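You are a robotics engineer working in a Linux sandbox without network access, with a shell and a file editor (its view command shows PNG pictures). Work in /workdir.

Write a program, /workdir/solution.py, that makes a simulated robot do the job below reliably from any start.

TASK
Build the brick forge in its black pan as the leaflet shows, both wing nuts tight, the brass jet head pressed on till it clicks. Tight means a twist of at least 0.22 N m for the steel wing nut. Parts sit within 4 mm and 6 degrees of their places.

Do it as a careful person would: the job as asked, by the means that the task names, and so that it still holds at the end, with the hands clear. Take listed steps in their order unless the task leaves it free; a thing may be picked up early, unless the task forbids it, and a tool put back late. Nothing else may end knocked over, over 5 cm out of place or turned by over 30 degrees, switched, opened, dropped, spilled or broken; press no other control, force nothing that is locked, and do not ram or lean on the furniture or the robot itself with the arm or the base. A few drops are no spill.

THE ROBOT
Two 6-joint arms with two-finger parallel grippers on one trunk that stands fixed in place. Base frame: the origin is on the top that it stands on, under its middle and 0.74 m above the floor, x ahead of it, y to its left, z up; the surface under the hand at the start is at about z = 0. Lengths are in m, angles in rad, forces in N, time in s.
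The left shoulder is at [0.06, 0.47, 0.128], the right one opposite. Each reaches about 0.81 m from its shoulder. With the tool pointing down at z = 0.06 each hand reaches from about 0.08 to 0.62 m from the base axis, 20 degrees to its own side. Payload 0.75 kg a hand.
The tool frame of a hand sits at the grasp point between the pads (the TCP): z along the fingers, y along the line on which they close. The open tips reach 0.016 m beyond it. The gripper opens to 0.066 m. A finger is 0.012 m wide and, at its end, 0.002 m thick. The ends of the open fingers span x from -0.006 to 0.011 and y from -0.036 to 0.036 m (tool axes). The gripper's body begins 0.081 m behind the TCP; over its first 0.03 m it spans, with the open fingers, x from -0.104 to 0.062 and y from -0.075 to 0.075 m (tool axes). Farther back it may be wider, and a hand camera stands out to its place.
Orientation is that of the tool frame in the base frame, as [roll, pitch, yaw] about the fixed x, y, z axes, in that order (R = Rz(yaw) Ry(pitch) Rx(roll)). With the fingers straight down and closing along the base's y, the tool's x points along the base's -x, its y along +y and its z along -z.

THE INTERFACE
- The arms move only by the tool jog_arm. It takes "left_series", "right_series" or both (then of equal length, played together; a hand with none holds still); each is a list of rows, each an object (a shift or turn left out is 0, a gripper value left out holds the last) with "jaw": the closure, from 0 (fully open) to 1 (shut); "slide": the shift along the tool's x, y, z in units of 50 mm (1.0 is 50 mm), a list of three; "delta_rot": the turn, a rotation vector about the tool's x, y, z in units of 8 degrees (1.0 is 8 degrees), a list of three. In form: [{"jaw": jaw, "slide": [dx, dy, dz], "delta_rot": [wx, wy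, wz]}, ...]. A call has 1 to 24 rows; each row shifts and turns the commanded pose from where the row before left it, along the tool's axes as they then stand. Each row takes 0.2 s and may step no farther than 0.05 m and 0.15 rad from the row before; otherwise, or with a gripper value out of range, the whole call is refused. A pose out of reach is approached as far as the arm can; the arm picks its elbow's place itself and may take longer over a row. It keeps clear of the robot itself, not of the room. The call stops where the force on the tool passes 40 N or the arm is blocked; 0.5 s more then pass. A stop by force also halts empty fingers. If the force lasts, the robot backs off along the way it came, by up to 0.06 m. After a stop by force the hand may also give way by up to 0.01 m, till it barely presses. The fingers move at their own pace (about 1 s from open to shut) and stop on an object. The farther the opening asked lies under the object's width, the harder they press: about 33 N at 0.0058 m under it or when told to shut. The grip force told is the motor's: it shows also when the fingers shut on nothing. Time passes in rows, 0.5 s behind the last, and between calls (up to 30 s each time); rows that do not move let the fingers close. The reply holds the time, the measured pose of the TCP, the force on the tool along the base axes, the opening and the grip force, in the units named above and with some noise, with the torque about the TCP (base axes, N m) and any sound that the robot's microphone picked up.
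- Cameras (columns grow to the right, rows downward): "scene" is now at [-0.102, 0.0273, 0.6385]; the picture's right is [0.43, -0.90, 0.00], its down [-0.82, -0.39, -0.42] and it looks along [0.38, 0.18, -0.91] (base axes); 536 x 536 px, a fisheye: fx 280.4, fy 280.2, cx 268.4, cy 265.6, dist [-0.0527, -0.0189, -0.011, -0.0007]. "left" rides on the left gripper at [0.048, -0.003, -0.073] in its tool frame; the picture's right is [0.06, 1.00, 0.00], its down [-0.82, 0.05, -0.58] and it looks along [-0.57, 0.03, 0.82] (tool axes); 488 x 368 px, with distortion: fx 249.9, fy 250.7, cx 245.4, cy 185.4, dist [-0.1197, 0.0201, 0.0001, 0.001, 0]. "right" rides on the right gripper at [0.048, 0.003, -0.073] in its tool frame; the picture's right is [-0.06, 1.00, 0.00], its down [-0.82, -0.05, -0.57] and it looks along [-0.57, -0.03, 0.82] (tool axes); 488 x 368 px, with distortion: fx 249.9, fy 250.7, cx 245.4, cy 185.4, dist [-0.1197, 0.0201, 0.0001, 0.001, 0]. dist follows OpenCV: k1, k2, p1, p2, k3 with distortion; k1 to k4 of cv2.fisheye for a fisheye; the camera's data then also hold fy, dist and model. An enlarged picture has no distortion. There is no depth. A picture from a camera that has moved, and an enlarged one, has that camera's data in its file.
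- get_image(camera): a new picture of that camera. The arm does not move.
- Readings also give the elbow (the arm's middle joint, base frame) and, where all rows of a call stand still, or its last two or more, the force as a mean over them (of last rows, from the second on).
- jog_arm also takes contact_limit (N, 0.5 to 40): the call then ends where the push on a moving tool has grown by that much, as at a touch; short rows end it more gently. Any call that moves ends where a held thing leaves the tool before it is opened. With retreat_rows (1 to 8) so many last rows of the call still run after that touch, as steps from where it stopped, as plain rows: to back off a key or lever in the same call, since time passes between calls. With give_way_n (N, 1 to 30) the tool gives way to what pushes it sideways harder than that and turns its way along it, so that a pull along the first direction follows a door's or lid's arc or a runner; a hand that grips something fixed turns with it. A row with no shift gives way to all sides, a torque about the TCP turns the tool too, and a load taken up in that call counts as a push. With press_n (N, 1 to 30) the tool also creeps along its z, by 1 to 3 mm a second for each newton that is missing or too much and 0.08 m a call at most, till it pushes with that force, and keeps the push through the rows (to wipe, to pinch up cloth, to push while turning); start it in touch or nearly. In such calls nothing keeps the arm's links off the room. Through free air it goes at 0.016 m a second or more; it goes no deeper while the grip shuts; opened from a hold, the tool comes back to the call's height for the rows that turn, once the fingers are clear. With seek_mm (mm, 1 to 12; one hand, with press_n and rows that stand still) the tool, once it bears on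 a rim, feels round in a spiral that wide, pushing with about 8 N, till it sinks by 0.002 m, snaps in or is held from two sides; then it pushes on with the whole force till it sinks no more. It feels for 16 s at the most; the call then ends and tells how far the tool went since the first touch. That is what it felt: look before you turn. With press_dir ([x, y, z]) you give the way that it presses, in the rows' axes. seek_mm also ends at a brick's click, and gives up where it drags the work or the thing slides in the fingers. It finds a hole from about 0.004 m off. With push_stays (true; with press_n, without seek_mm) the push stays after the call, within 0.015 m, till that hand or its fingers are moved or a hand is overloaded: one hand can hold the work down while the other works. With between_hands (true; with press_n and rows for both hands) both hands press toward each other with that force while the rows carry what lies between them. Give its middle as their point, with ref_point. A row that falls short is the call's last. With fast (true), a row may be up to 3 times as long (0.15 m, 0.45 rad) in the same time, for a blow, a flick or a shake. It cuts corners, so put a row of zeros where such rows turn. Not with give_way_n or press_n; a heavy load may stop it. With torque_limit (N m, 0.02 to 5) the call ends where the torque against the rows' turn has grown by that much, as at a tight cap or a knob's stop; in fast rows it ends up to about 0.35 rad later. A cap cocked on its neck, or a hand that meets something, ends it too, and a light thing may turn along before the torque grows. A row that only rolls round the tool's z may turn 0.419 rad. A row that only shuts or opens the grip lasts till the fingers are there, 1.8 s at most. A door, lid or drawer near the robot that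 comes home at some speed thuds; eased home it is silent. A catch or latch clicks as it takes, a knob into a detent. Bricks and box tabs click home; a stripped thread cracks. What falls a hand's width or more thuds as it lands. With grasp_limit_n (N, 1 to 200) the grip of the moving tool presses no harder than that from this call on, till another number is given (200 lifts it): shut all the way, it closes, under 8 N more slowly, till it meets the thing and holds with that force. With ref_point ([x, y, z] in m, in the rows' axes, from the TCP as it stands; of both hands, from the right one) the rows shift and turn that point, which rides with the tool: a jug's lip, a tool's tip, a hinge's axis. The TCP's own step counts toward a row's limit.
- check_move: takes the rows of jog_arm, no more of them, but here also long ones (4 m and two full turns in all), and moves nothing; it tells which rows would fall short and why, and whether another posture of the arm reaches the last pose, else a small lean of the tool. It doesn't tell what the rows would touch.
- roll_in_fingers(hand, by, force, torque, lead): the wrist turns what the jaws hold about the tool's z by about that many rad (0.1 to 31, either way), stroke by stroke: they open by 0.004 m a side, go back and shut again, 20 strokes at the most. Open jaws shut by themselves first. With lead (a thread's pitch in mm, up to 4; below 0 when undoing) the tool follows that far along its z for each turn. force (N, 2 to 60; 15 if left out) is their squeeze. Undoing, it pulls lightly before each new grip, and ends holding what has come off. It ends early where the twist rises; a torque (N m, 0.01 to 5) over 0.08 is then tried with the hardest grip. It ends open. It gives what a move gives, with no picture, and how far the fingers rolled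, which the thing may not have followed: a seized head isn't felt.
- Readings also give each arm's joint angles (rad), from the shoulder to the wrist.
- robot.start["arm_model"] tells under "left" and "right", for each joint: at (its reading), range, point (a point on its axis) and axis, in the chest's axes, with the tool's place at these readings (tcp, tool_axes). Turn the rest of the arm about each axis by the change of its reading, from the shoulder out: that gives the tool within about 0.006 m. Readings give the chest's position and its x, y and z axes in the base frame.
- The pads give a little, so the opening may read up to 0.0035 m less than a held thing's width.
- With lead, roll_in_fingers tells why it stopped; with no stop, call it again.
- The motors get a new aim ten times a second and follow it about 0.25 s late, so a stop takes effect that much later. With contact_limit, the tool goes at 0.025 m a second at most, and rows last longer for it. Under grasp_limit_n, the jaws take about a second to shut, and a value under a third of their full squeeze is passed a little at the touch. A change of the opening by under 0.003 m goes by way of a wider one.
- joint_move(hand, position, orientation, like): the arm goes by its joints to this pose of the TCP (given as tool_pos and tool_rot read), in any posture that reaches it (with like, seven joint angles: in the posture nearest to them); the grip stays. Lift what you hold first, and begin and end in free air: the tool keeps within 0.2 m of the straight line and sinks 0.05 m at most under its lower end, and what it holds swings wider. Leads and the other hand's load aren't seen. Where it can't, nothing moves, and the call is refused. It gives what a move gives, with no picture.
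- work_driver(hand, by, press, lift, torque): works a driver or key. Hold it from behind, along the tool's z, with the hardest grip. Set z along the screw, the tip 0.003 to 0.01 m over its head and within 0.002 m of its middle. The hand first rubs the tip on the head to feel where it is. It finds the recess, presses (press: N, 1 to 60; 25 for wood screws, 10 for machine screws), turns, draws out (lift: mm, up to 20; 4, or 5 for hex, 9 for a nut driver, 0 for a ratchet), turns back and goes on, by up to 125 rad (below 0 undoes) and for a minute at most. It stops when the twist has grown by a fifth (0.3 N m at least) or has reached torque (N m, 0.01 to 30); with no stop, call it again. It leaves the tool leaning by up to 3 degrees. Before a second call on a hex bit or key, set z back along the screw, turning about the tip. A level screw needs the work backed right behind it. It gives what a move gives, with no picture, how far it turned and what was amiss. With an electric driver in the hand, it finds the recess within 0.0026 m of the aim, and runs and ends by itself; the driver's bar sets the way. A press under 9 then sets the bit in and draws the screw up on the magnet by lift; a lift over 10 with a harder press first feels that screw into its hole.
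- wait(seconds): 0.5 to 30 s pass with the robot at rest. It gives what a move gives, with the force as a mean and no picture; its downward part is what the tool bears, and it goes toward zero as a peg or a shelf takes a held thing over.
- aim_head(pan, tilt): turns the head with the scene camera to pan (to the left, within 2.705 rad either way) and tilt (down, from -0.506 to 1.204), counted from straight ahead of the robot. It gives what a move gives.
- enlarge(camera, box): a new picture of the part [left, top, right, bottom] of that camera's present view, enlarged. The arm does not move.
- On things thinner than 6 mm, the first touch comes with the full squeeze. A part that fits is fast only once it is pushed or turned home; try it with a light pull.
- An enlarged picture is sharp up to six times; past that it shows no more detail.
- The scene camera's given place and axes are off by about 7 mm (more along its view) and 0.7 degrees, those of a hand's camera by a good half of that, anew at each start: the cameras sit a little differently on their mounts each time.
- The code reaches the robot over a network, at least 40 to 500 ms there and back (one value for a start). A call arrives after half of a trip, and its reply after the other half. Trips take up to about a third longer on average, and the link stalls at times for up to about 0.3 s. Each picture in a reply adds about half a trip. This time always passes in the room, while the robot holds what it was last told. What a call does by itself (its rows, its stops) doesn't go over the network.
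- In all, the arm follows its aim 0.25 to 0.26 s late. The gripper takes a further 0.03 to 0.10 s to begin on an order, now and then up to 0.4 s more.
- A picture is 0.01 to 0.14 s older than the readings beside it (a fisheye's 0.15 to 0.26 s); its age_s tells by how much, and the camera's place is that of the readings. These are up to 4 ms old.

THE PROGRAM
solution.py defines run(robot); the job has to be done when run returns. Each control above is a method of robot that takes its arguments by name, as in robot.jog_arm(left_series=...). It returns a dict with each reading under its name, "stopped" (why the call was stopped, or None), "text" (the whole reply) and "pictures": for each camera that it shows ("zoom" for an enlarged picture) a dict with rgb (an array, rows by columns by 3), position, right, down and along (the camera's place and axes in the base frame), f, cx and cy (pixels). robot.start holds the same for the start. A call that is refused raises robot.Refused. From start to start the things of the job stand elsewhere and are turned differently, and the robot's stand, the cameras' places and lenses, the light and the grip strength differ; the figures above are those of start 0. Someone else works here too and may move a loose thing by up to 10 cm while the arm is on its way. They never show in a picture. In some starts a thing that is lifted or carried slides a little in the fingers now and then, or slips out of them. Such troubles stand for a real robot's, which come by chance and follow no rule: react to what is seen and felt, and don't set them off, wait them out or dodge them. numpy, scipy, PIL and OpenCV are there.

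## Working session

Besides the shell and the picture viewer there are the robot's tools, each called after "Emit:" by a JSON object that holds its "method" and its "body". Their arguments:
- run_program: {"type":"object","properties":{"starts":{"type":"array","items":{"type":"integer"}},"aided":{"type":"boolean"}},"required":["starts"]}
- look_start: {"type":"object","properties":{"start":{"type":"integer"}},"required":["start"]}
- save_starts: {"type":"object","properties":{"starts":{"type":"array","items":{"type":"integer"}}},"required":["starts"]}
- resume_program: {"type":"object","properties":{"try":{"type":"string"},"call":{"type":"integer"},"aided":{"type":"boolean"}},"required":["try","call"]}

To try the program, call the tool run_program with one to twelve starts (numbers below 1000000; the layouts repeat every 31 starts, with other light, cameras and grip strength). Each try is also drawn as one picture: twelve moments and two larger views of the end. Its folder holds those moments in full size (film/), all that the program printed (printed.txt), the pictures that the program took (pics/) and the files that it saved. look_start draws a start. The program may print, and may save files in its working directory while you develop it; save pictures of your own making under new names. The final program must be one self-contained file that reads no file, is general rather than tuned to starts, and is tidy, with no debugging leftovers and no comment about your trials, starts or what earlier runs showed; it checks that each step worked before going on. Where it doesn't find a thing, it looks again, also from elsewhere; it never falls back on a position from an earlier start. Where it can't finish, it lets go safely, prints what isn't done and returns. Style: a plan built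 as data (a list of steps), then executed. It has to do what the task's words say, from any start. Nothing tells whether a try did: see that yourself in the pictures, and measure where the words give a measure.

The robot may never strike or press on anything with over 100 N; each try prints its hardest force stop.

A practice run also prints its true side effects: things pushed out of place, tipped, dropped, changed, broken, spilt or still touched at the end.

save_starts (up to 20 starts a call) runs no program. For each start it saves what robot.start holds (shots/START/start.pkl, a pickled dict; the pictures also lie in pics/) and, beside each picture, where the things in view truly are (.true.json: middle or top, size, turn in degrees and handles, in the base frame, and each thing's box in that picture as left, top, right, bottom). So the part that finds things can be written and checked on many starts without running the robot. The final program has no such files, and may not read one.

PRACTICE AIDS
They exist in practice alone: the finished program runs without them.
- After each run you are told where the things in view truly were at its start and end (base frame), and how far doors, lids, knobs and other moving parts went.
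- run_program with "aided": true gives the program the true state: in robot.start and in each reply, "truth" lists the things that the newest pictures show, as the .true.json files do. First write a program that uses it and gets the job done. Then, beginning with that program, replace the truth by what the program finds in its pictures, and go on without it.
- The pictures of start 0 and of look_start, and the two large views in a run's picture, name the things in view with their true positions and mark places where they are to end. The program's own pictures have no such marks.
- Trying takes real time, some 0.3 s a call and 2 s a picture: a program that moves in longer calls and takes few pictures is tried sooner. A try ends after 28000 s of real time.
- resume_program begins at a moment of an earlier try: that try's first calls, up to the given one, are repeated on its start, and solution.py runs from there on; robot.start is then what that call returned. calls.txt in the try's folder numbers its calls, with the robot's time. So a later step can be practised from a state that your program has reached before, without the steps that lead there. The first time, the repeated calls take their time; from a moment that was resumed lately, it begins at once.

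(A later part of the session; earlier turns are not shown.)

```bash
cd /workdir; cat src/p7*.py
```

```text
# ---------------------------------------------------------------- looking

HOVER = 0.06
AROUND = np.array([X, Y, Z, -X, -Y, -Z])
PARKED = {side: tool_pose(p + (0.22, 0.04 * np.sign(p[1]), 0.19), np.sign(p[1]) * 0.18) for side, p in SHOULDERS.items()}
# Where a hand searches from: its distance from the shoulder, and its bearing, yaw and lean toward the middle (degrees).
LOOKOUTS = [[(0.52, 28, 85, 20)], [(0.25, 0, 0, 0), (0.44, 10, 70, 0), (0.44, 40, 20, 0), (0.3, 70, 100, 0), (0.2, 40, 160, 0)]]
SIGHTED = spread(np.array([5, 5, 0.2]), np.array([0.1, 0.1, 6]))
NUDGED = spread(np.array([3, 3, 0.2]), np.array([0.1, 0.1, 3]))
FALLEN, PROPPED = spread(2.5, 2.5), spread(3, 7)
SLIDE = spread(np.array([4, 0.2, 4]), np.array([0.7, 5, 1.0]))
YAWS = {kind: np.arange(*degrees) * DEG for kind, degrees in dict(
    brick=(0, 180, 7.5), fallen=(0, 360, 10), tube=(0, 1), jet=(0, 1), pan=(-30, 31, 5), leaflet=(-30, 31, 3)).items()}


class Eyes:
    """Keeps the belief about the world up to date."""

    def __init__(self, robot):
        self.robot, self.world = robot, World(robot)
        self.arms, self.lens = self.world.arms, robot.start['pictures']['scene']
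        self.frames = {side: (0, 0, *np.shape(robot.start['pictures'][side]['rgb'])[1::-1]) for side in self.arms}
        self.placed, self.begun = [], False

    def loose(self):
        return [name for name in self.world.poses if name not in self.placed and name not in self.world.holder]

    def missing(self):
        return [name for name in PARTS if name not in self.world.poses]

    def scene_view(self, points, least=90):
        """An enlarged picture of the scene camera that holds these points."""
        lens, Q = self.lens, apply(inv(self.world.at('scene')), points)
        angle = np.arctan2(np.hypot(Q[:, 0], Q[:, 1]), Q[:, 2])
        radius = lens['f'] * angle * np.polyval(np.r_[lens['dist'][::-1], 1], angle ** 2)
        pixels = unit(Q[:, :2]) * radius[:, None] + (lens['cx'], lens['cy'])
        middle, half = (pixels.max(0) + pixels.min(0)) / 2, max(np.ptp(pixels, axis=0).max() + 12, least) / 2
        return self.world.picture('scene', np.r_[middle - half, middle + half])

    def table_views(self):
        return [self.scene_view(np.array(list(itertools.product(xs, ys, (0, 0.09)))))
                for xs in ((0.27, 0.68), (-0.04, 0.3)) for ys in ((0.14, 0.59), (-0.25, 0.25), (-0.59, -0.14))]

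    def hand_view(self, side):
        return self.world.picture(side, self.frames[side])

    def outline(self, names):
        return np.vstack([apply(self.world.at(name), solid.edges[0]) for name in names for solid in SHAPES[PARTS[name]]])

    def study(self, view, names):
        """Measures the named parts in a view; returns the fits of those that show."""
        fits = {name: self.world.measure(view, name) for name in names}
        return {name: fit for name, fit in fits.items() if fit}

    def weigh(self, name, views):
        """Measures a part in the views, in the order that suits them all best.  Above zero: it is there."""
        before, results = self.world.belief(), []
        for order in itertools.permutations(views):
            self.world.believe(before)
            fits = [fit for view in order for fit in self.study(view, [name]).values()]
            results.append((sum(fit.count * (fit.share - 0.5) for fit in fits), self.world.belief()))
            if all(fit.share > 0.7 for fit in fits):
                break
        score, belief = max(results, key=lambda row: row[0])
        self.world.believe(belief)
        return score

    def look(self, side, name, also=()):
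        """Looks at a part with this hand's camera and the scene camera.  Tells whether it is where expected."""
        views = [self.hand_view(side), self.scene_view(self.outline([name, *also]))]
        for view in views:
            self.study(view, [other for other in self.placed if other != name])
        return self.weigh(name, views) > 0

    def seek(self, side, name, near):
        """Searches for a part near a point."""
        self.world.forget(name)
        self.find([name], [self.hand_view(side), self.scene_view(near + 0.12 * AROUND)])

    def see_lying(self, side, name):
        """Tells apart, from nearby, the ways of lying that look alike from afar."""
        world, kind, was = self.world, PARTS[name], self.world.at(name)
        views, under = [self.hand_view(side), self.scene_view(self.outline([name]))], ground(kind, was)
        under, before, found = inv(world.at('pan')) @ planar(*under[:2, 3], heading(under), under[2, 3]), world.belief(), []
        for rest, yaw in itertools.product(RESTS[kind][1:], (0, np.pi)):
            world.believe(before)
            world.seat(name, 'pan', under @ turn(Z, yaw) @ rest, FALLEN + level(SIGHTED, rest) / 2)
            same = not yaw and rest is RESTS[kind][attitude(kind, was)]
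            near, far = (getattr(world.measure(view, name), 'share', 0) for view in views)
            found.append((near + far + 0.04 * same if near > 0.6 else 0, world.belief()))
        score, belief = max(found, key=lambda row: row[0])
        world.believe(belief if score else before)

    def expect(self, side, name):
        """Looks at a loose part.  If it is not there, it is sought nearby."""
        if not self.look(side, name):
            self.seek(side, name, self.world.at(name)[:3, 3])
            raise Trouble(f'the {name} is not where it should be')

    def vacated(self, names):
        """Those of the named things in whose place the scene camera sees the bare table."""
        if not names:
            return []
        clues = Clues(self.scene_view(self.outline(names)), self.world.scene('scene', names))
        gone = [name for name in names if clues.vacant(self.world.at(name), PARTS[name])]
        return gone if len(names) == 1 else [name for name in gone if self.vacated([name])]

    def candidates(self, kind, sources):
        """Yields poses at which the colours suggest a thing of this kind, whether it lies askew there, and the source.

        Once the job has begun, a part may also have fallen against or onto other things.
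        """
        upset = self.begun and kind in ASKEW
        grounds = [[(self.world.at('pan'), HOLDER[:1])] if 'pan' in self.world.poses else []] + [self.world.part_solids()[1:]] * upset
        terrains = [Terrain(ground, 0) for ground in grounds]
        for number, rest in enumerate(RESTS[kind] + (ASKEW[kind] if upset else [])):
            yaws = YAWS['fallen'] if number else YAWS.get(kind, YAWS['brick'])
            for heaped, terrain in enumerate(terrains):
                found = [(*sighting, clues) for clues in sources for sighting in clues.sightings(kind, rest, terrain, yaws)]
                found = [row for row in found if not heaped or row[1][2, 3] > rest[2, 3] + 0.007]
                for _, T, clues in sorted(found, key=lambda row: -row[0])[:8]:
                    yield T, heaped or number >= len(RESTS[kind]), clues

    def judge(self, name, T, doubt, clues, sources):
        """How well a thing near T suits the source clues (nearly 2 for a clear sighting), and its pose as seen there."""
        self.world.put(name, T, doubt)
        fit = self.world.measure(clues.view, name, need=np.inf)
        self.world.forget(name)
        if not fit or fit.share < 0.5:
            return 0, T
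        seen = T @ twist(fit.motion)
        against = min([other.support(seen, PARTS[name]) for other in sources if other.view.camera != clues.view.camera] + [0])
        return fit.share + clues.support(seen, PARTS[name]) + against, seen

    def sight(self, name, sources, least):
        """Takes the best sighting of a thing that no missing look-alike suits better.  Tells whether there is one."""
        world, kind, best = self.world, PARTS[name], None
        rivals = [other for other in self.missing() if {PARTS[other], kind} == {'wall', 'back'}][:1]
        for T, askew, clues in self.candidates(kind, sources):
            doubt = level(SIGHTED, T) + askew * PROPPED
            score, seen = self.judge(name, T, doubt, clues, sources)
            if not askew:
                seen = planar(*seen[:2, 3], heading(seen @ inv(T)), T[2, 3]) @ pose(T[:3, :3])
            if score - 0.1 * askew > least and all(self.judge(other, seen @ shift(x), doubt, clues, sources)[0] < score
                                                   for other in rivals for x in (-0.012, 0.012)):
                least, best = score - 0.1 * askew, (seen, doubt, clues.view)
            if least > 1.8:
                break
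        if best:
            world.put(name, *best[:2])
            world.measure(best[2], name)
            for clues in sources:
                clues.view.T = world.at(clues.view.camera)
                clues.add(world.at(name), SHAPES[kind])
        return bool(best)

    def find(self, names, views, least=1.28):
        """Searches the views for things whose place is not known.  What is found may make others easier to see."""
        for view in views:
            view.T = self.world.at(view.camera)
        sources = [Clues(view, self.world.scene(view.camera)) for view in views] if names else []
        queue, unseen = list(names), []
        while queue:
            name = queue.pop(0)
            if self.sight(name, sources, 1.0 if name == 'leaflet' else least):
                queue, unseen = queue + unseen, []
            else:
                unseen.append(name)


# ---------------------------------------------------------------- moving

class Mover(Eyes):
    """Moves the hands, with what they hold, by the belief about the world."""

    def obstacles(self, but=()):
        return self.world.part_solids(but) + ([(self.world.at('pan'), SHED)] if 'pan' in self.world.poses else [])

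    def held(self, side):
        return [name for name, holder in self.world.holder.items() if holder == side]

    def carried_points(self, side):
        return np.vstack([finger_points(self.arms[side].opening), PALM_SKIN]
                         + [apply(self.world.poses[name], SKINS[PARTS[name]]) for name in self.held(side)])

    def follow(self, side, Ts, free=True):
        """Leads the tool through the poses Ts.  Where the robot's guard bars the way, the hand goes back as it came."""
        arm = self.arms[side]
        qs = np.vstack([arm.q, self.world.joints(side, Ts)])
        stopped = arm.follow(qs[1:], free)
        if stopped == SHORT and free:
            arm.follow(qs[np.abs(qs - arm.q).max(1).argmin()::-1])
        if stopped:
            raise Trouble(f'the {side} arm was {stopped}')

    def move(self, side, goal, step, free=True):
        self.follow(side, line(self.world.tool(side), eased(side, goal), step), free)

    def travel(self, side, goal):
        """Takes the hand, and what it holds, over and around everything to the tool pose goal."""
        arm = self.arms[side]
        arm.sync()
        if not within_reach(side, self.world.tool(side)):
            arm.follow([arm.q.clip(LIMITS[0] + 0.08, LIMITS[1] - 0.08)])
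        held, start = self.held(side), self.world.tool(side)
        obstacles = self.obstacles(held) + self.world.hand_solids(OTHER[side])
        for room in MARGINS:
            found = list(routes(side, start, eased(side, goal), self.carried_points(side), Terrain(obstacles, 0.8 * room), room,
                                cruise=0.15 if room > 0.02 and not held else 0))
            if found:
                break
        else:
            raise Trouble(f'no way for the {side} hand')
        up, across, down = found[-1]
        stride = 1 if held else int(room / 0.01)
        for leg in (up, across[::-stride][::-1], down):
            if np.abs(leg[-1] - self.world.tool(side)).max() > 0.004 or len(leg) > 2:
                self.follow(side, leg)
                arm.sync()

    def park(self, side):
        if np.linalg.norm(self.world.tool(side)[:3, 3] - PARKED[side][:3, 3]) > 0.06:
            self.travel(side, PARKED[side])

    def foot(self, side):
        """Points in the tool's frame that matter most when the hand goes down: the held part's foot, or the fingertips."""
        for name in self.held(side):
            x, y, _ = SHAPES[PARTS[name]][0].half
            return apply(self.world.poses[name], [(a * x, b * y, 0) for a in (-0.8, 0.8) for b in (-0.8, 0.8)])
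        return np.array([(x, y, 0.01) for x in (-0.02, 0.02) for y in (-0.02, 0.02)])

    def miss(self, side, goal):
        """How far the foot is from its place at the tool pose goal; height counts less."""
        foot = self.foot(side)
        return np.linalg.norm((apply(goal, foot) - apply(self.world.tool(side), foot)) * (1, 1, 0.3), axis=1).max()

    def nudge(self, side, goal, free=True):
        """A short move of the foot toward goal with the least travel of the joints, sparing the sticky shoulder."""
        arm, T, frames = self.arms[side], self.world.tool(side), self.world.links(side)[0]
        here, there = apply(T, self.foot(side)), apply(goal, self.foot(side))
        weights = np.r_[np.tile((0.5, 0.5, 0.3), 4), np.full(3, 0.06)]
        A = weights[:, None] * np.vstack([screws(frames, p)[:3] for p in here] + [screws(frames, 0 * Z)[3:]])
        b = weights * np.r_[(there - here).ravel(), rotvec(goal[:3, :3] @ T[:3, :3].T)]
        damping = np.full(6, 0.02 ** 2)
        change = np.linalg.solve(A.T @ A + np.diag(damping), A.T @ b)
        if -0.3 * DEG < change[1] * arm.way[1] < 0 or change[1] < 0 and arm.overloaded():
            damping[1] = 1e3
            change = np.linalg.solve(A.T @ A + np.diag(damping), A.T @ b)
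        rows = int(np.abs(there - here).max() / 0.003) + 1
        stopped = arm.follow(np.linspace(arm.q, arm.q + change, rows + 1)[1:], free)
        if stopped:
            raise Trouble(f'the {side} arm was {stopped}')

    def bring(self, side, goal, tolerance, tries=8):
        """Moves the tool straight to goal and corrects it until the foot is there."""
        goal = eased(side, goal)
        if np.abs(goal - self.world.tool(side)).max() > 0.012:
            self.move(side, goal, 0.01)
        for _ in range(tries):
            if self.miss(side, goal) < tolerance:
                return
            self.nudge(side, goal)

    def look_from(self, side, p, yaw, lean=0.0):
        """A picture of the hand's camera from high over the table, or None where the hand cannot get there."""
        self.park(OTHER[side])
        goal = tool_pose(p, yaw, lean)
        if not within_reach(side, goal) or clearance(goal[None], self.carried_points(side), self.obstacles())[0] < 0.025:
            return None
        self.travel(side, goal)
        return self.hand_view(side)

    def calibrate(self, side):
        """Learns the errors of an arm and its camera from looks at the pan."""
        centre = self.world.at('pan')[:3, 3]
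        bearing = np.arctan2(*(centre - SHOULDERS[side])[1::-1])
        for swing, lean in ((-70, 0), (0, 15), (70, 0)):
            yaw = bearing + swing * DEG
< truncated lines 279-509 >
...(roll), end))
                      for cost, move, end in zip(costs, moves, ends) if np.isfinite(cost)]
        return cheapest(drag._replace(cost=1 + cost + self.access(name, source @ move, obstacles), path=line(drag.tool, drag.path, 0.004))
                        for cost, move, drag in sorted(drags, key=lambda row: row[0])[:60])

    def preliminary(self, step, name):
        """The Task or Drag that has to come first where the step cannot be done, or not well, with the part as it lies."""
        source, obstacles = self.world.at(name), self.obstacles([name])

        def onward(T):
            if attitude(step.kind, T):
                return self.access(name, T, obstacles, righting=True) + 1
            return getattr(self.choose(step, name, T), 'cost', np.inf) + 0.3

        access, fallen = self.access(name, source, obstacles), attitude(step.kind, source)
        tasks = [self.haul(name)] if access > 2 and not fallen else []
        if np.isfinite(access):
            return cheapest(tasks + [fallen and self.detour(name, onward, righting=True) or self.detour(name, onward)])
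        return cheapest(tasks + [self.aside(other) for other in self.loose() if other != name and PARTS[other] in KINDS
                                 and np.isfinite(self.access(name, source, self.obstacles([name, other])))])

    def fetch(self, step):
        """Picks up a part for the step.  First it may be dragged, set down elsewhere or righted, or a neighbour be moved."""
        for rounds in range(7):
            names = [name for name in self.loose() if PARTS[name] == step.kind]
            direct = cheapest(self.choose(step, name, self.world.at(name)) for name in names)
            if direct and (rounds or direct.cost < 1.6):
                return self.pick(direct)
            task = cheapest([direct] + [self.preliminary(step, name) for name in names])
            if not task:
                break
            if task is direct:
                return self.pick(direct)
            if isinstance(task, Drag):
                self.drag(task)
            else:
                self.set_down(self.pick(task))
        raise Trouble(f'no {step.kind} can be reached' if names else f'no {step.kind} is in sight')

    def unsteadiness(self, name, T):
        """The doubt about a part that was last seen at T: it may lie askew unless it rests on the bare table."""
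        kind = PARTS[name]
        under, propped = ground(kind, T), clearance(T[None], SKINS[kind], [(self.world.at('pan'), HOLDER)])[0] < 0.005
        return PROPPED if propped or under[2, 3] > 0.005 or tilt(under) > 3 * DEG else FALLEN if attitude(kind, T) else NUDGED

    def reach_for(self, task):
        """Brings the open fingers around a part, by sight."""
        world, name, side = self.world, task.name, task.side
        planned = world.at(name) @ task.tool
        self.park(OTHER[side])
        self.arms[side].grip(task.opening)
        self.travel(side, planned @ shift(z=-HOVER))
        world.loosen(name, self.unsteadiness(name, world.at(name)))
        self.expect(side, name)
        if attitude(PARTS[name], world.at(name)) and name != 'door':
            self.see_lying(side, name)
        if np.abs(apply(planned, PALM_SKIN) - apply(world.at(name) @ task.tool, PALM_SKIN)).max() > 0.025:
            raise Trouble(f'the {name} lies otherwise than it seemed from afar')
        for other in self.vacated([other for other in self.loose() if other != name]):
            raise Trouble(f'the {other} has been moved')
        for back, tolerance in ((0.035, 0.0015), (0, 0.001)):
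            self.bring(side, world.at(name) @ task.tool @ shift(z=-back), tolerance)
            fit = self.study(self.hand_view(side), [name]).get(name)
            if not fit or fit.share < 0.55:
                self.expect(side, name)

    def drag(self, task):
        name, side, arm = task.name, task.side, self.arms[task.side]
        self.reach_for(task)
        path = self.world.at(name) @ task.path
        self.world.forget(name)
        arm.grip(0)
        self.follow(side, eased(side, path), free=False)
        arm.unload()
        arm.grip(OPEN)
        self.move(side, self.world.tool(side) @ shift(z=-HOVER), 0.008)
        self.seek(side, name, path[-1, :3, 3])

    def pick(self, task):
        self.tried.append(task)
        self.widths[task.name] = task.grip.width
        self.reach_for(task)
        self.close_on(task)
        self.slide_out(task)
        self.arms[task.side].load = KINDS[PARTS[task.name]].mass
        self.move(task.side, shift(z=0.015) @ self.world.tool(task.side), 0.005)
        self.check_hold(task)
        return task

    def slide_out(self, task):
        """Draws a gripped part along the table until nothing is over it."""
        for beyond in (0.004, 0.01, 0.016, 0.022):
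            source, tool = self.world.at(task.name), self.world.tool(task.side)
            way = (self.drawn_out(task.name, source) - source)[:3, 3]
            if not way.any():
                return
            for T in line(tool, pose(p=way + beyond * unit(way)) @ tool, 0.008):
                self.follow(task.side, eased(task.side, T[None]), free=False)
                if np.linalg.norm(self.arms[task.side].force[:2]) > WEDGED:
                    raise Trouble(f'the {task.name} is wedged under the pan')
            self.check_hold(task)
        raise Trouble(f'the {task.name} does not come out from under the pan')

    def close_on(self, task):
        world, name, arm = self.world, task.name, self.arms[task.side]
        arm.grip(0)
        arm.rest()
        if not self.grips(name, task.side):
            world.forget(name)
            raise Trouble(f'the fingers did not close on the {name}')
        world.hand_over(name, task.side)
        pads = inv(task.grip.rest) @ shift(z=task.grip.height - PAD)
        world.poses[name] = world.poses[name] @ pads @ turn(X, task.grip.roll) @ inv(pads)
        world.loosen(name, spread(1.2, 1 + 10 * abs(task.grip.roll)))

    def grips(self, name, side):
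        return -0.005 < self.arms[side].opening - self.widths[name] < 0.003

    def check_hold(self, task, also=()):
        """Measures anew how the part sits between the pads."""
        name, unchanged, A = task.name, self.world.belief(), adjoint(inv(self.world.poses[task.name]))
        for doubt in (A @ SLIDE @ A.T + spread(0, 3 * Z) * KINDS[PARTS[name]].round, spread(0.3, 0.3)):
            self.world.loosen(name, doubt)
            if self.grips(name, task.side) and self.look(task.side, name, also):
                return
            self.world.believe(unchanged)
        raise Trouble(f'the {name} does not sit in the hand as it did')

    def see_in_hand(self, name, side):
        """Finds out how a part sits between the pads if it has slid or swung far."""
        world, held = self.world, self.world.poses[name]
        views = [self.hand_view(side), self.scene_view(apply(world.tool(side), 0.1 * AROUND))]

        def score(T):
            world.poses[name] = T
            near, far = (world.measure(view, name, need=np.inf) for view in views)
            return sum(fit.count * (fit.share - 0.5) for fit in (near, far) if fit) - 20 * (not near)

        least, A = max(score(held), 0) + 10, adjoint(inv(held))
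        world.loosen(name, A @ SLIDE @ A.T)
        Ts = [turn(Y, angle) @ pose(p=-slid * held[:3, 2]) @ held for angle in np.arange(-72, 73, 12) * DEG for slid in (0, 0.01)]
        scores = [score(T) for T in Ts]
        world.poses[name] = Ts[np.argmax(scores)] if max(scores) > least else held
        for view in views if max(scores) > least else ():
            self.study(view, [name])

    def tool_for(self, task, by=np.eye(4)):
        """The tool pose that has the held part at its place, moved by a motion in the frame of its base."""
        return self.world.at(task.base) @ by @ task.place @ inv(self.world.poses[task.name])

    def offset(self, task):
        """The shift of the part's middle from its place, and the turn, in the axes of the place."""
        middle = shift(*SHAPES[PARTS[task.name]][0].middle)
        error = untwist(inv(self.world.at(task.base) @ task.place @ middle) @ self.world.at(task.name) @ middle)
        return error[:3], error[3:] * (1, 1, KINDS[PARTS[task.name]].symmetry == 2)

    def lower(self, task, press=0.002):
        """Carries the held part over its place, lines it up and lets it down until it bears or clicks.

        A part that lands on a rim is lined up again where it stands, and after that with other aims.
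        """
        side, arm = task.side, self.arms[task.side]
        self.travel(side, self.tool_for(task, task.lead))
        self.check_hold(task, ['pan'])
        self.bring(side, self.tool_for(task, task.lead), 0.002)
        arm.clicked = False
        for aim in AIMS:
            height = task.touch + 0.004
            self.bring(side, self.tool_for(task, shift(z=height + 0.006)), 0.001)
            if not self.look(side, task.name, ['pan']):
                self.check_hold(task, ['pan'])
            for _ in range(2):
                self.bring(side, self.tool_for(task, shift(*aim, height)), 0.0006)
                self.move(side, self.tool_for(task, shift(*aim, -press)), 0.003, free=False)
                if self.offset(task)[0][2] > 0.0015 and not arm.clicked:
                    self.move(side, self.tool_for(task, shift(*aim, -press - 0.003)), 0.003, free=False)
                    self.check_hold(task, ['pan'])
                if self.offset(task)[0][2] < 0.0025 or arm.clicked:
                    return
                points, error = SKINS[PARTS[task.name]], inv(self.world.at(task.base) @ task.place) @ self.world.at(task.name)
                height = min((apply(error, points) - points)[:, 2].max(), task.touch + 0.001)
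        raise Trouble(f'the {task.name} does not go down into its place')

    def let_go(self, name, side, opening):
        self.world.hand_over(name, None)
        self.arms[side].unload()
        self.arms[side].grip(opening)

    def release(self, name, side):
        self.let_go(name, side, self.widths[name] + 0.008)
        self.arms[side].rest()
        self.world.loosen(name, spread(2, 2))
        self.move(side, self.world.tool(side) @ shift(z=-0.05), 0.008)

    def set_down(self, task):
        """Puts a held part on a spot of the table."""
        self.travel(task.side, self.tool_for(task, task.lead))
        self.check_hold(task)
        self.bring(task.side, self.tool_for(task, shift(z=0.005)), 0.002)
        self.move(task.side, self.tool_for(task, shift(z=-0.003)), 0.002, free=False)
        self.release(task.name, task.side)
        self.world.seat(task.name, task.base, task.spot, self.unsteadiness(task.name, self.world.at(task.base) @ task.spot))
        self.expect(task.side, task.name)

    def sits(self, task):
        shifted, turned = self.offset(task)
        return np.linalg.norm(shifted[:2]) < 0.0037 and shifted[2] < 0.003 and np.linalg.norm(turned) < 5 * DEG

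    def confirm(self, task):
        """Looks whether the part that was let go sits in its place."""
        if not self.look(task.side, task.name, ['pan']) or not self.sits(task):
            raise Trouble(f'the {task.name} is not seen in its place')

    def arrived(self, step):
        """The Task of the part last handled if the scene camera sees it in the step's place, or None."""
        world, task = self.world, self.tried[-1]
        if PARTS[task.name] != step.kind:
            return None
        goal, guesses = world.at(step.base) @ step.place, []
        if task.name in world.poses:
            if np.linalg.norm((world.at(task.name) - goal)[:3, 3]) > 0.04:
                return None
            guesses = [inv(world.at(step.base)) @ world.at(task.name)]
        view = self.scene_view(np.vstack([self.outline(['pan']), apply(goal, SKINS[step.kind])]))
        self.study(view, self.placed)
        before, found = world.belief(), []
        for guess in guesses + list(step.place @ turn(Z, np.arange(0, 360, 40 if step.kind == 'nut' else 180) * DEG)):
            world.believe(before)
            world.seat(task.name, step.base, guess, PROPPED)
            found.append((getattr(world.measure(view, task.name), 'share', 0), world.belief()))
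        share, belief = max(found, key=lambda row: row[0])
        world.believe(belief if share > 0.65 else before)
        if share > 0.65:
            yaw = heading(inv(goal) @ world.at(task.name))
            task = task._replace(base=step.base, place=step.place @ turn(Z, yaw if step.kind == 'nut' else yaw - wrap(yaw, np.pi)))
            return task if self.sits(task) and (step.kind != 'jet' or self.arms[task.side].clicked) else None
        return None

    def recover(self):
        """After a trouble: frees the hands safely and looks again."""
        for side, arm in self.arms.items():
            arm.rest()
            for name in self.held(side):
                if name in self.placed:
                    self.let_go(name, side, OPEN)
                elif self.grips(name, side):
                    self.put_away(name, side)
                else:
                    self.world.forget(name)
                    arm.load = 0
            if np.linalg.norm(self.world.tool(side)[:3, 3] - PARKED[side][:3, 3]) > 0.06:
                arm.grip(min(arm.opening + 0.008, OPEN))
                back = eased(side, self.world.tool(side) @ shift(z=-0.04))
                if within_reach(side, back):
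                    arm.follow(self.world.joints(side, line(self.world.tool(side), back, 0.008)))
        self.survey()

    def put_away(self, name, side):
        """Sets a held part down: straight down if it is just over the table, else on the nearest spot that suits the hand."""
        self.see_in_hand(name, side)
        kind, now, tool = PARTS[name], self.world.at(name), inv(self.world.poses[name])
        height = apply(now, SKINS[kind])[:, 2].min()
        goal = shift(z=-height) @ now @ tool
        if height > 0.02:
            rest = RESTS[kind][attitude(kind, now)]
            lean = unit(np.cross(now[2, :3], rest[2, :3])) * np.arccos(min(now[2, :3] @ rest[2, :3], 1))
            for share, T, yaw in itertools.product((0, 0.5, 1), self.spots(name, rest, now[:3, 3], 80), (0, np.pi)):
                goal = pose(p=T[:3, 3] * (1, 1, 0)) @ turn(Z, yaw) @ lying(kind, pose(T[:3, :3] @ rot(share * lean))) @ tool
                costs = self.rate(side, np.array([goal, shift(z=0.02) @ goal]), self.widths[name] + 0.02, self.obstacles([name]))
                if costs.max() + strain(side, backward(side, goal), KINDS[kind].mass) < 0.5:
                    break
            else:
                raise Trouble(f'no room for the {name}')
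            self.travel(side, shift(z=0.02) @ goal)
            self.bring(side, shift(z=0.005) @ goal, 0.002)
        self.move(side, shift(z=-0.003) @ goal, 0.002, free=False)
        self.release(name, side)
        self.world.forget(name)
```

```bash
cd /workdir; cat src/p8*.py
```

```text
# ---------------------------------------------------------------- the steps

NUT_START_Z, NUT_SEAT_Z = ROD_Z - 0.0045, ROOF_Z + STRAP_Z + 0.0015
RUN_DOWN = 33.5     # turn from the start of the thread that leaves a nut just over the strap
STROKE_END = 2.6    # of the last joint, either way
CAUGHT = 6.5        # N of pull that a nut withstands only on its thread
TIGHT = 0.6         # N m as read; this includes the joint's own friction
DOOR_Z = 0.055


def make_room(job, step):
    """Moves away the parts that the growing forge would wall in."""
    bare = job.obstacles([name for name in job.loose() if PARTS[name] in KINDS])
    ghosts, frames = [], dict(pan=job.world.at('pan'))
    for later in (later for later in PLAN if later.lead is not None):
        for name in (name for name in job.loose() if PARTS[name] == later.kind):
            now, then = (job.access(name, job.world.at(name), obstacles) for obstacles in (bare, bare + ghosts))
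            task = job.aside(name, ghosts) if then > max(now + 0.05, 1.6) else None
            if task:
                job.set_down(job.pick(task))
        frames[later.kind] = frames[later.base] @ later.place
        ghosts.append((frames[later.kind], SHAPES[later.kind]))


def set_in(job, step):
    """Lets a part down into its place."""
    task = job.fetch(step)
    job.lower(task)
    job.release(task.name, task.side)
    job.confirm(task)
    return task


def start_nut(job, step):
    """Sets a nut on its rod and gives it its first turn; a light pull tells that the thread has caught."""
    task = job.fetch(step)
    side, arm = task.side, job.arms[task.side]
    task = task._replace(place=task.place @ turn(Z, job.world.joints(side, job.tool_for(task))[5] + STROKE_END))
    job.travel(side, job.tool_for(task, task.lead))
    for press in (0.003, 0.005, 0.007):
        job.bring(side, job.tool_for(task, shift(z=task.touch + 0.01)), 0.001)
        job.check_hold(task, ['pan'])
        job.bring(side, job.tool_for(task, shift(z=task.touch + 0.003)), 0.0006)
        job.move(side, job.tool_for(task, shift(z=-press)), 0.002, free=False)
        if arm.roll(2 * STROKE_END, 0.23):
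            raise Trouble(f'the {task.name} does not turn')
        before = job.world.tool(side)
        for lift in (0.003, 0.005, 0.007):
            job.move(side, shift(z=lift) @ before, 0.002, free=False)
            if arm.force[2] < -CAUGHT:
                job.let_go(task.name, side, OPEN)
                return task
        job.move(side, shift(z=0.015) @ before, 0.003)
        arm.roll(-2 * STROKE_END)
    raise Trouble(f'the thread of the {task.name} does not catch')


def nut_task(job, step):
    """The task by which a nut came onto the step's rod."""
    return next(task for task in job.done if task and np.allclose(task.place[:2, 3], step.place[:2, 3]))


def turn_nut(job, task, angle, doubt=3):
    """Notes that a nut has been screwed down by this angle, give or take doubt (degrees)."""
    yaw = heading(inv(job.world.at('pan')) @ job.world.at(task.name)) - angle
    job.turned[task.name] = job.turned.get(task.name, 2 * STROKE_END) + angle
    height = max(NUT_START_Z - PITCH * job.turned[task.name] / (2 * np.pi), NUT_SEAT_Z)
    job.world.seat(task.name, 'pan', planar(*task.place[:2, 3], yaw, height), spread(np.array([0.4, 0.4, 1]), np.array([1, 1, doubt])))


def see_wings(job, task):
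    """Looks how far a nut has truly followed the fingers."""
    view, found = job.hand_view(task.side), []
    job.world.loosen('roof', spread(0.5, 0.4))
    job.study(view, ['pan', 'roof'])
    for ahead in np.arange(-90, 90, 22.5) * DEG:
        turn_nut(job, task, ahead, 8)
        fit = job.world.measure(view, task.name, need=np.inf)
        found += [(fit.share, ahead - fit.motion[5])] if fit else []
        turn_nut(job, task, -ahead)
    share, ahead = max(found, default=(0, 0))
    if share < 0.6:
        raise Trouble(f'the {task.name} is not seen on its rod')
    turn_nut(job, task, ahead)
    job.study(view, [task.name])


def regrip_nut(job, task):
    """Brings the open hand to a nut on its rod, turned well back, and shuts it on the hub."""
    world, side, arm = job.world, task.side, job.arms[task.side]

    def grasp():
        goals = world.at(task.name) @ turn(Z, np.array([0, np.pi])) @ tool_pose(0.021 * Z)
        return goals[np.argmin(np.abs(world.joints(side, goals)[:, 5] + 1.3))]

    turn_nut(job, task, 0)
    if np.linalg.norm((world.tool(side) - grasp())[:3, 3]) > 0.01:
        job.park(OTHER[side])
        arm.grip(OPEN)
        job.travel(side, grasp() @ shift(z=-0.035))
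        see_wings(job, task)
        job.bring(side, world.tool(side) @ shift(*(inv(world.tool(side)) @ grasp())[:3, 3]), 0.003)
    if arm.roll(world.joints(side, grasp())[5] - arm.q[5]):
        raise Trouble('the open hand met something')
    job.bring(side, grasp(), 0.001, 4)
    arm.grip(0)
    if not job.grips(task.name, side):
        raise Trouble(f'the fingers did not close on the hub of the {task.name}')


def screw(job, task, enough):
    """Screws a nut down by half turns, until it has made enough turns or is tight.  Tells whether it is tight."""
    arm = job.arms[task.side]
    for stroke in range(20):
        regrip_nut(job, task)
        start, far = arm.q[5], job.turned[task.name] + np.pi < RUN_DOWN + 1
        end = min(start + np.pi, 2.9)
        met = arm.roll(end - start, 0.27 if far else 0.14, torque_limit=0.2 if far else 0.12)
        for _ in range(60 if met else 0):
            if abs(arm.torque[2]) > TIGHT or arm.q[5] > end - 0.02:
                break
            arm.roll(0.1 if abs(arm.torque[2]) < 0.35 else 0.035, 0.04)
        tight, slipped = abs(arm.torque[2]) > TIGHT, not job.grips(task.name, task.side)
        turn_nut(job, task, arm.q[5] - start)
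        if met:
            arm.roll(-0.15)
        arm.grip(OPEN)
        if met or slipped or stroke % 4 == 0:
            see_wings(job, task)
        if tight or job.turned[task.name] > enough:
            return tight
    raise Trouble(f'the {task.name} does not get tight')


def run_down(job, step):
    """Runs a nut down to just over the strap.  Tightened alone, it would lever the roof up."""
    task = nut_task(job, step)
    if screw(job, task, RUN_DOWN - np.pi / 2):
        raise Trouble(f'the {task.name} binds above the strap')
    return task


def tighten(job, step):
    """Screws a nut down until it withstands the twist TIGHT, and looks whether it bears on the strap."""
    task = nut_task(job, step)._replace(place=step.place)
    screw(job, task, np.inf)
    job.move(task.side, shift(z=0.035) @ job.world.tool(task.side), 0.01)
    job.world.loosen(task.name, spread(np.array([0, 0, 3]), 0))
    if job.look(task.side, task.name, ['pan']) and job.offset(task)[0][2] > 0.003:
        raise Trouble(f'the {task.name} binds above the strap')
    return task


def press_on(job, step):
    """Sets the jet head on the tube and presses until it clicks."""
    job.world.seat('tube', 'roof', job.done[-1].place, spread(np.array([0.7, 0.7, 0.3]), 1.2))
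    task = job.fetch(step)
    side, arm = task.side, job.arms[task.side]
    job.lower(task)
    seat = job.tool_for(task)
    for depth in np.arange(0.006, 0.04, 0.003):
        if arm.clicked or arm.force[2] > 32:
            break
        job.follow(side, (shift(z=-depth) @ seat)[None], free=False)
    arm.unload()
    if not arm.clicked:
        raise Trouble('the jet head did not click')
    job.release(task.name, task.side)
    return task


def lean_in(job, task):
    """Stands the held door in its slot against the outer rim, leaning away from the roof so that the fingers have room."""
    job.lower(task)
    job.move(task.side, job.tool_for(task, shift(-0.006, 0, 0.0015)), 0.002, free=False)
    job.release(task.name, task.side)
    job.world.loosen(task.name, spread(2, 6))
    if not job.look(task.side, task.name, ['pan']):
        raise Trouble('the door is not seen in its slot')


def push_upright(job, step, task):
    """Pushes the top of the leaning door toward the walls with the shut fingers."""
    world, side, pan = job.world, task.side, job.world.at('pan')

    def tips(p):
        return pose((pan @ task.place @ task.tool)[:3, :3], p) @ shift(-0.003, 0, -0.016)

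    inward, across = pan[:3, 0], world.at('door')[:3, 1]
    top = apply(world.at('door'), DOOR_Z * Z) + 0.011 * across * np.sign(across @ inward)
    job.arms[side].grip(0)
    if np.linalg.norm(world.tool(side)[:3, 3] - top) > 0.1:
        job.travel(side, tips(top) @ shift(z=-0.04))
        job.look(side, 'door', ['pan'])
    job.bring(side, tips(top + 0.006 * Z), 0.001)
    job.move(side, tips(top - 0.003 * Z), 0.003, free=False)
    job.move(side, tips(apply(world.at('pan') @ step.place, (DOOR_Z - 0.008) * Z) + 0.008 * inward), 0.002, free=False)
    job.move(side, world.tool(side) @ shift(z=-0.05), 0.008)
    job.arms[side].grip(OPEN)
    world.loosen('door', spread(2, np.array([10, 1, 2])))
    job.look(side, 'door', ['pan'])
    job.park(side)


def stand_door(job, step):
    """Leans the door into its slot and pushes it upright.  If its foot has caught on the inner rim, it is set in anew."""
    world, pan = job.world, job.world.at('pan')
    if 'door' not in world.poses or np.linalg.norm((inv(pan) @ world.at('door') - step.place)[:3, 3]) > 0.012:
        lean_in(job, job.fetch(step._replace(place=DOOR_LEANING)))
    elif tilt(world.at('door')) > 14 * DEG:
        task = job.tried[-1]
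        yaw = heading(inv(pan @ task.place) @ world.at('door'))
        world.poses['door'] = world.at('door') @ turn(Z, wrap(yaw, np.pi) - yaw)
        lean_in(job, job.pick(task._replace(opening=task.grip.width + 0.008)))
    push_upright(job, step, job.tried[-1])
    task = job.arrived(step)
    if not task:
        raise Trouble('the door is not seen in its place')
    return task


DOOR_LEAN = 17 * DEG
DOOR_LEANING = shift(-0.129 + 0.01 * np.tan(DOOR_LEAN), 0, FLOOR_Z) @ turn(Y, -DOOR_LEAN) @ planar(0.016, 0, np.pi / 2)
UPRIGHT = np.zeros(1)

PLAN = [
    Step('make room around the pan', make_room),
    Step('lay the hearth tile', set_in, 'tile', 'pan', planar(-0.0165, 0, 0, FLOOR_Z), shift(z=0.028), 0.008),
    Step('stand the back wall', set_in, 'back', 'pan', planar(0.0755, 0, np.pi / 2, FLOOR_Z), shift(z=0.04), 0.016),
    Step('stand the right wall', set_in, 'wall', 'pan', shift(-0.0165, -0.0475, FLOOR_Z), shift(-0.012, 0, 0.04), 0.016),
    Step('stand the left wall', set_in, 'wall', 'pan', shift(-0.0165, 0.0475, FLOOR_Z), shift(-0.012, 0, 0.04), 0.016),
    Step('lay the roof on', set_in, 'roof', 'pan', shift(z=ROOF_Z), shift(z=0.035), 0.016),
    Step('start the left wing nut', start_nut, 'nut', 'pan', shift(0, ROD_Y, NUT_START_Z), shift(z=0.02), 0.0045, UPRIGHT),
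    Step('run the left wing nut down', run_down, 'nut', 'pan', shift(0, ROD_Y, NUT_SEAT_Z)),
    Step('start the right wing nut', start_nut, 'nut', 'pan', shift(0, -ROD_Y, NUT_START_Z), shift(z=0.02), 0.0045, UPRIGHT),
    Step('run the right wing nut down', run_down, 'nut', 'pan', shift(0, -ROD_Y, NUT_SEAT_Z)),
    Step('tighten the right wing nut', tighten, 'nut', 'pan', shift(0, -ROD_Y, NUT_SEAT_Z)),
    Step('tighten the left wing nut', tighten, 'nut', 'pan', shift(0, ROD_Y, NUT_SEAT_Z)),
    Step('tighten the right wing nut again', tighten, 'nut', 'pan', shift(0, -ROD_Y, NUT_SEAT_Z)),
    Step('put the burner tube in', set_in, 'tube', 'roof', shift(z=COLLAR_Z - FLANGE_Z), shift(z=0.07), 0.052),
    Step('press the jet head on', press_on, 'jet', 'tube', shift(z=TUBE_Z - 0.015), shift(z=0.04), 0.015),
    Step('stand the door in its slot', stand_door, 'door', 'pan', planar(-0.1125, 0, np.pi / 2, FLOOR_Z), shift(-0.008, 0, 0.03), 0.01),
]
ATTEMPTS = 8


def prepare(job):
    """Finds everything and learns the errors of both arms."""
    job.robot.aim_head(pan=0, tilt=1.1)
    job.world.head = view_pose(job.robot.get_image(camera='scene')['pictures']['scene'])
    job.survey(least=1.45)
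    if 'pan' in job.missing():
        job.search()
    if 'pan' in job.missing():
        raise Trouble('the pan is not in sight')
    job.placed.append('pan')
    for side in ('right', 'left'):
        job.calibrate(side)
    job.search()
    job.begun = True


def carry_out(job, step):
    """Does one step, with fresh looks and other grasps after a trouble."""
    job.tried = []
    for attempt in range(ATTEMPTS):
        try:
            if attempt:
                job.recover()
            task = job.arrived(step) if job.tried else None
            if not task:
                if step.lead is not None and not any(PARTS[name] == step.kind for name in job.loose()):
                    job.survey()
                    job.search()
                task = step.action(job, step)
        except (Trouble, job.robot.Refused) as trouble:
            print(f'{step.title}: {trouble}')
        else:
            job.done.append(task)
            job.placed += [task.name] if task and task.name not in job.placed else []
            return
    raise Trouble(f'could not {step.title}')


def run(robot):
    job = Job(robot)
    try:
        prepare(job)
        for step in PLAN:
            carry_out(job, step)
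        for side in job.arms:
            job.park(side)
        print('The forge is built.')
    except (Trouble, robot.Refused) as trouble:
        print(f'Stopped: {trouble}.  Not done:', ', '.join(step.title for step in PLAN[len(job.done):]))
        try:
            job.recover()
        except (Trouble, robot.Refused) as trouble:
            print(f'The hands are not clear: {trouble}')
```

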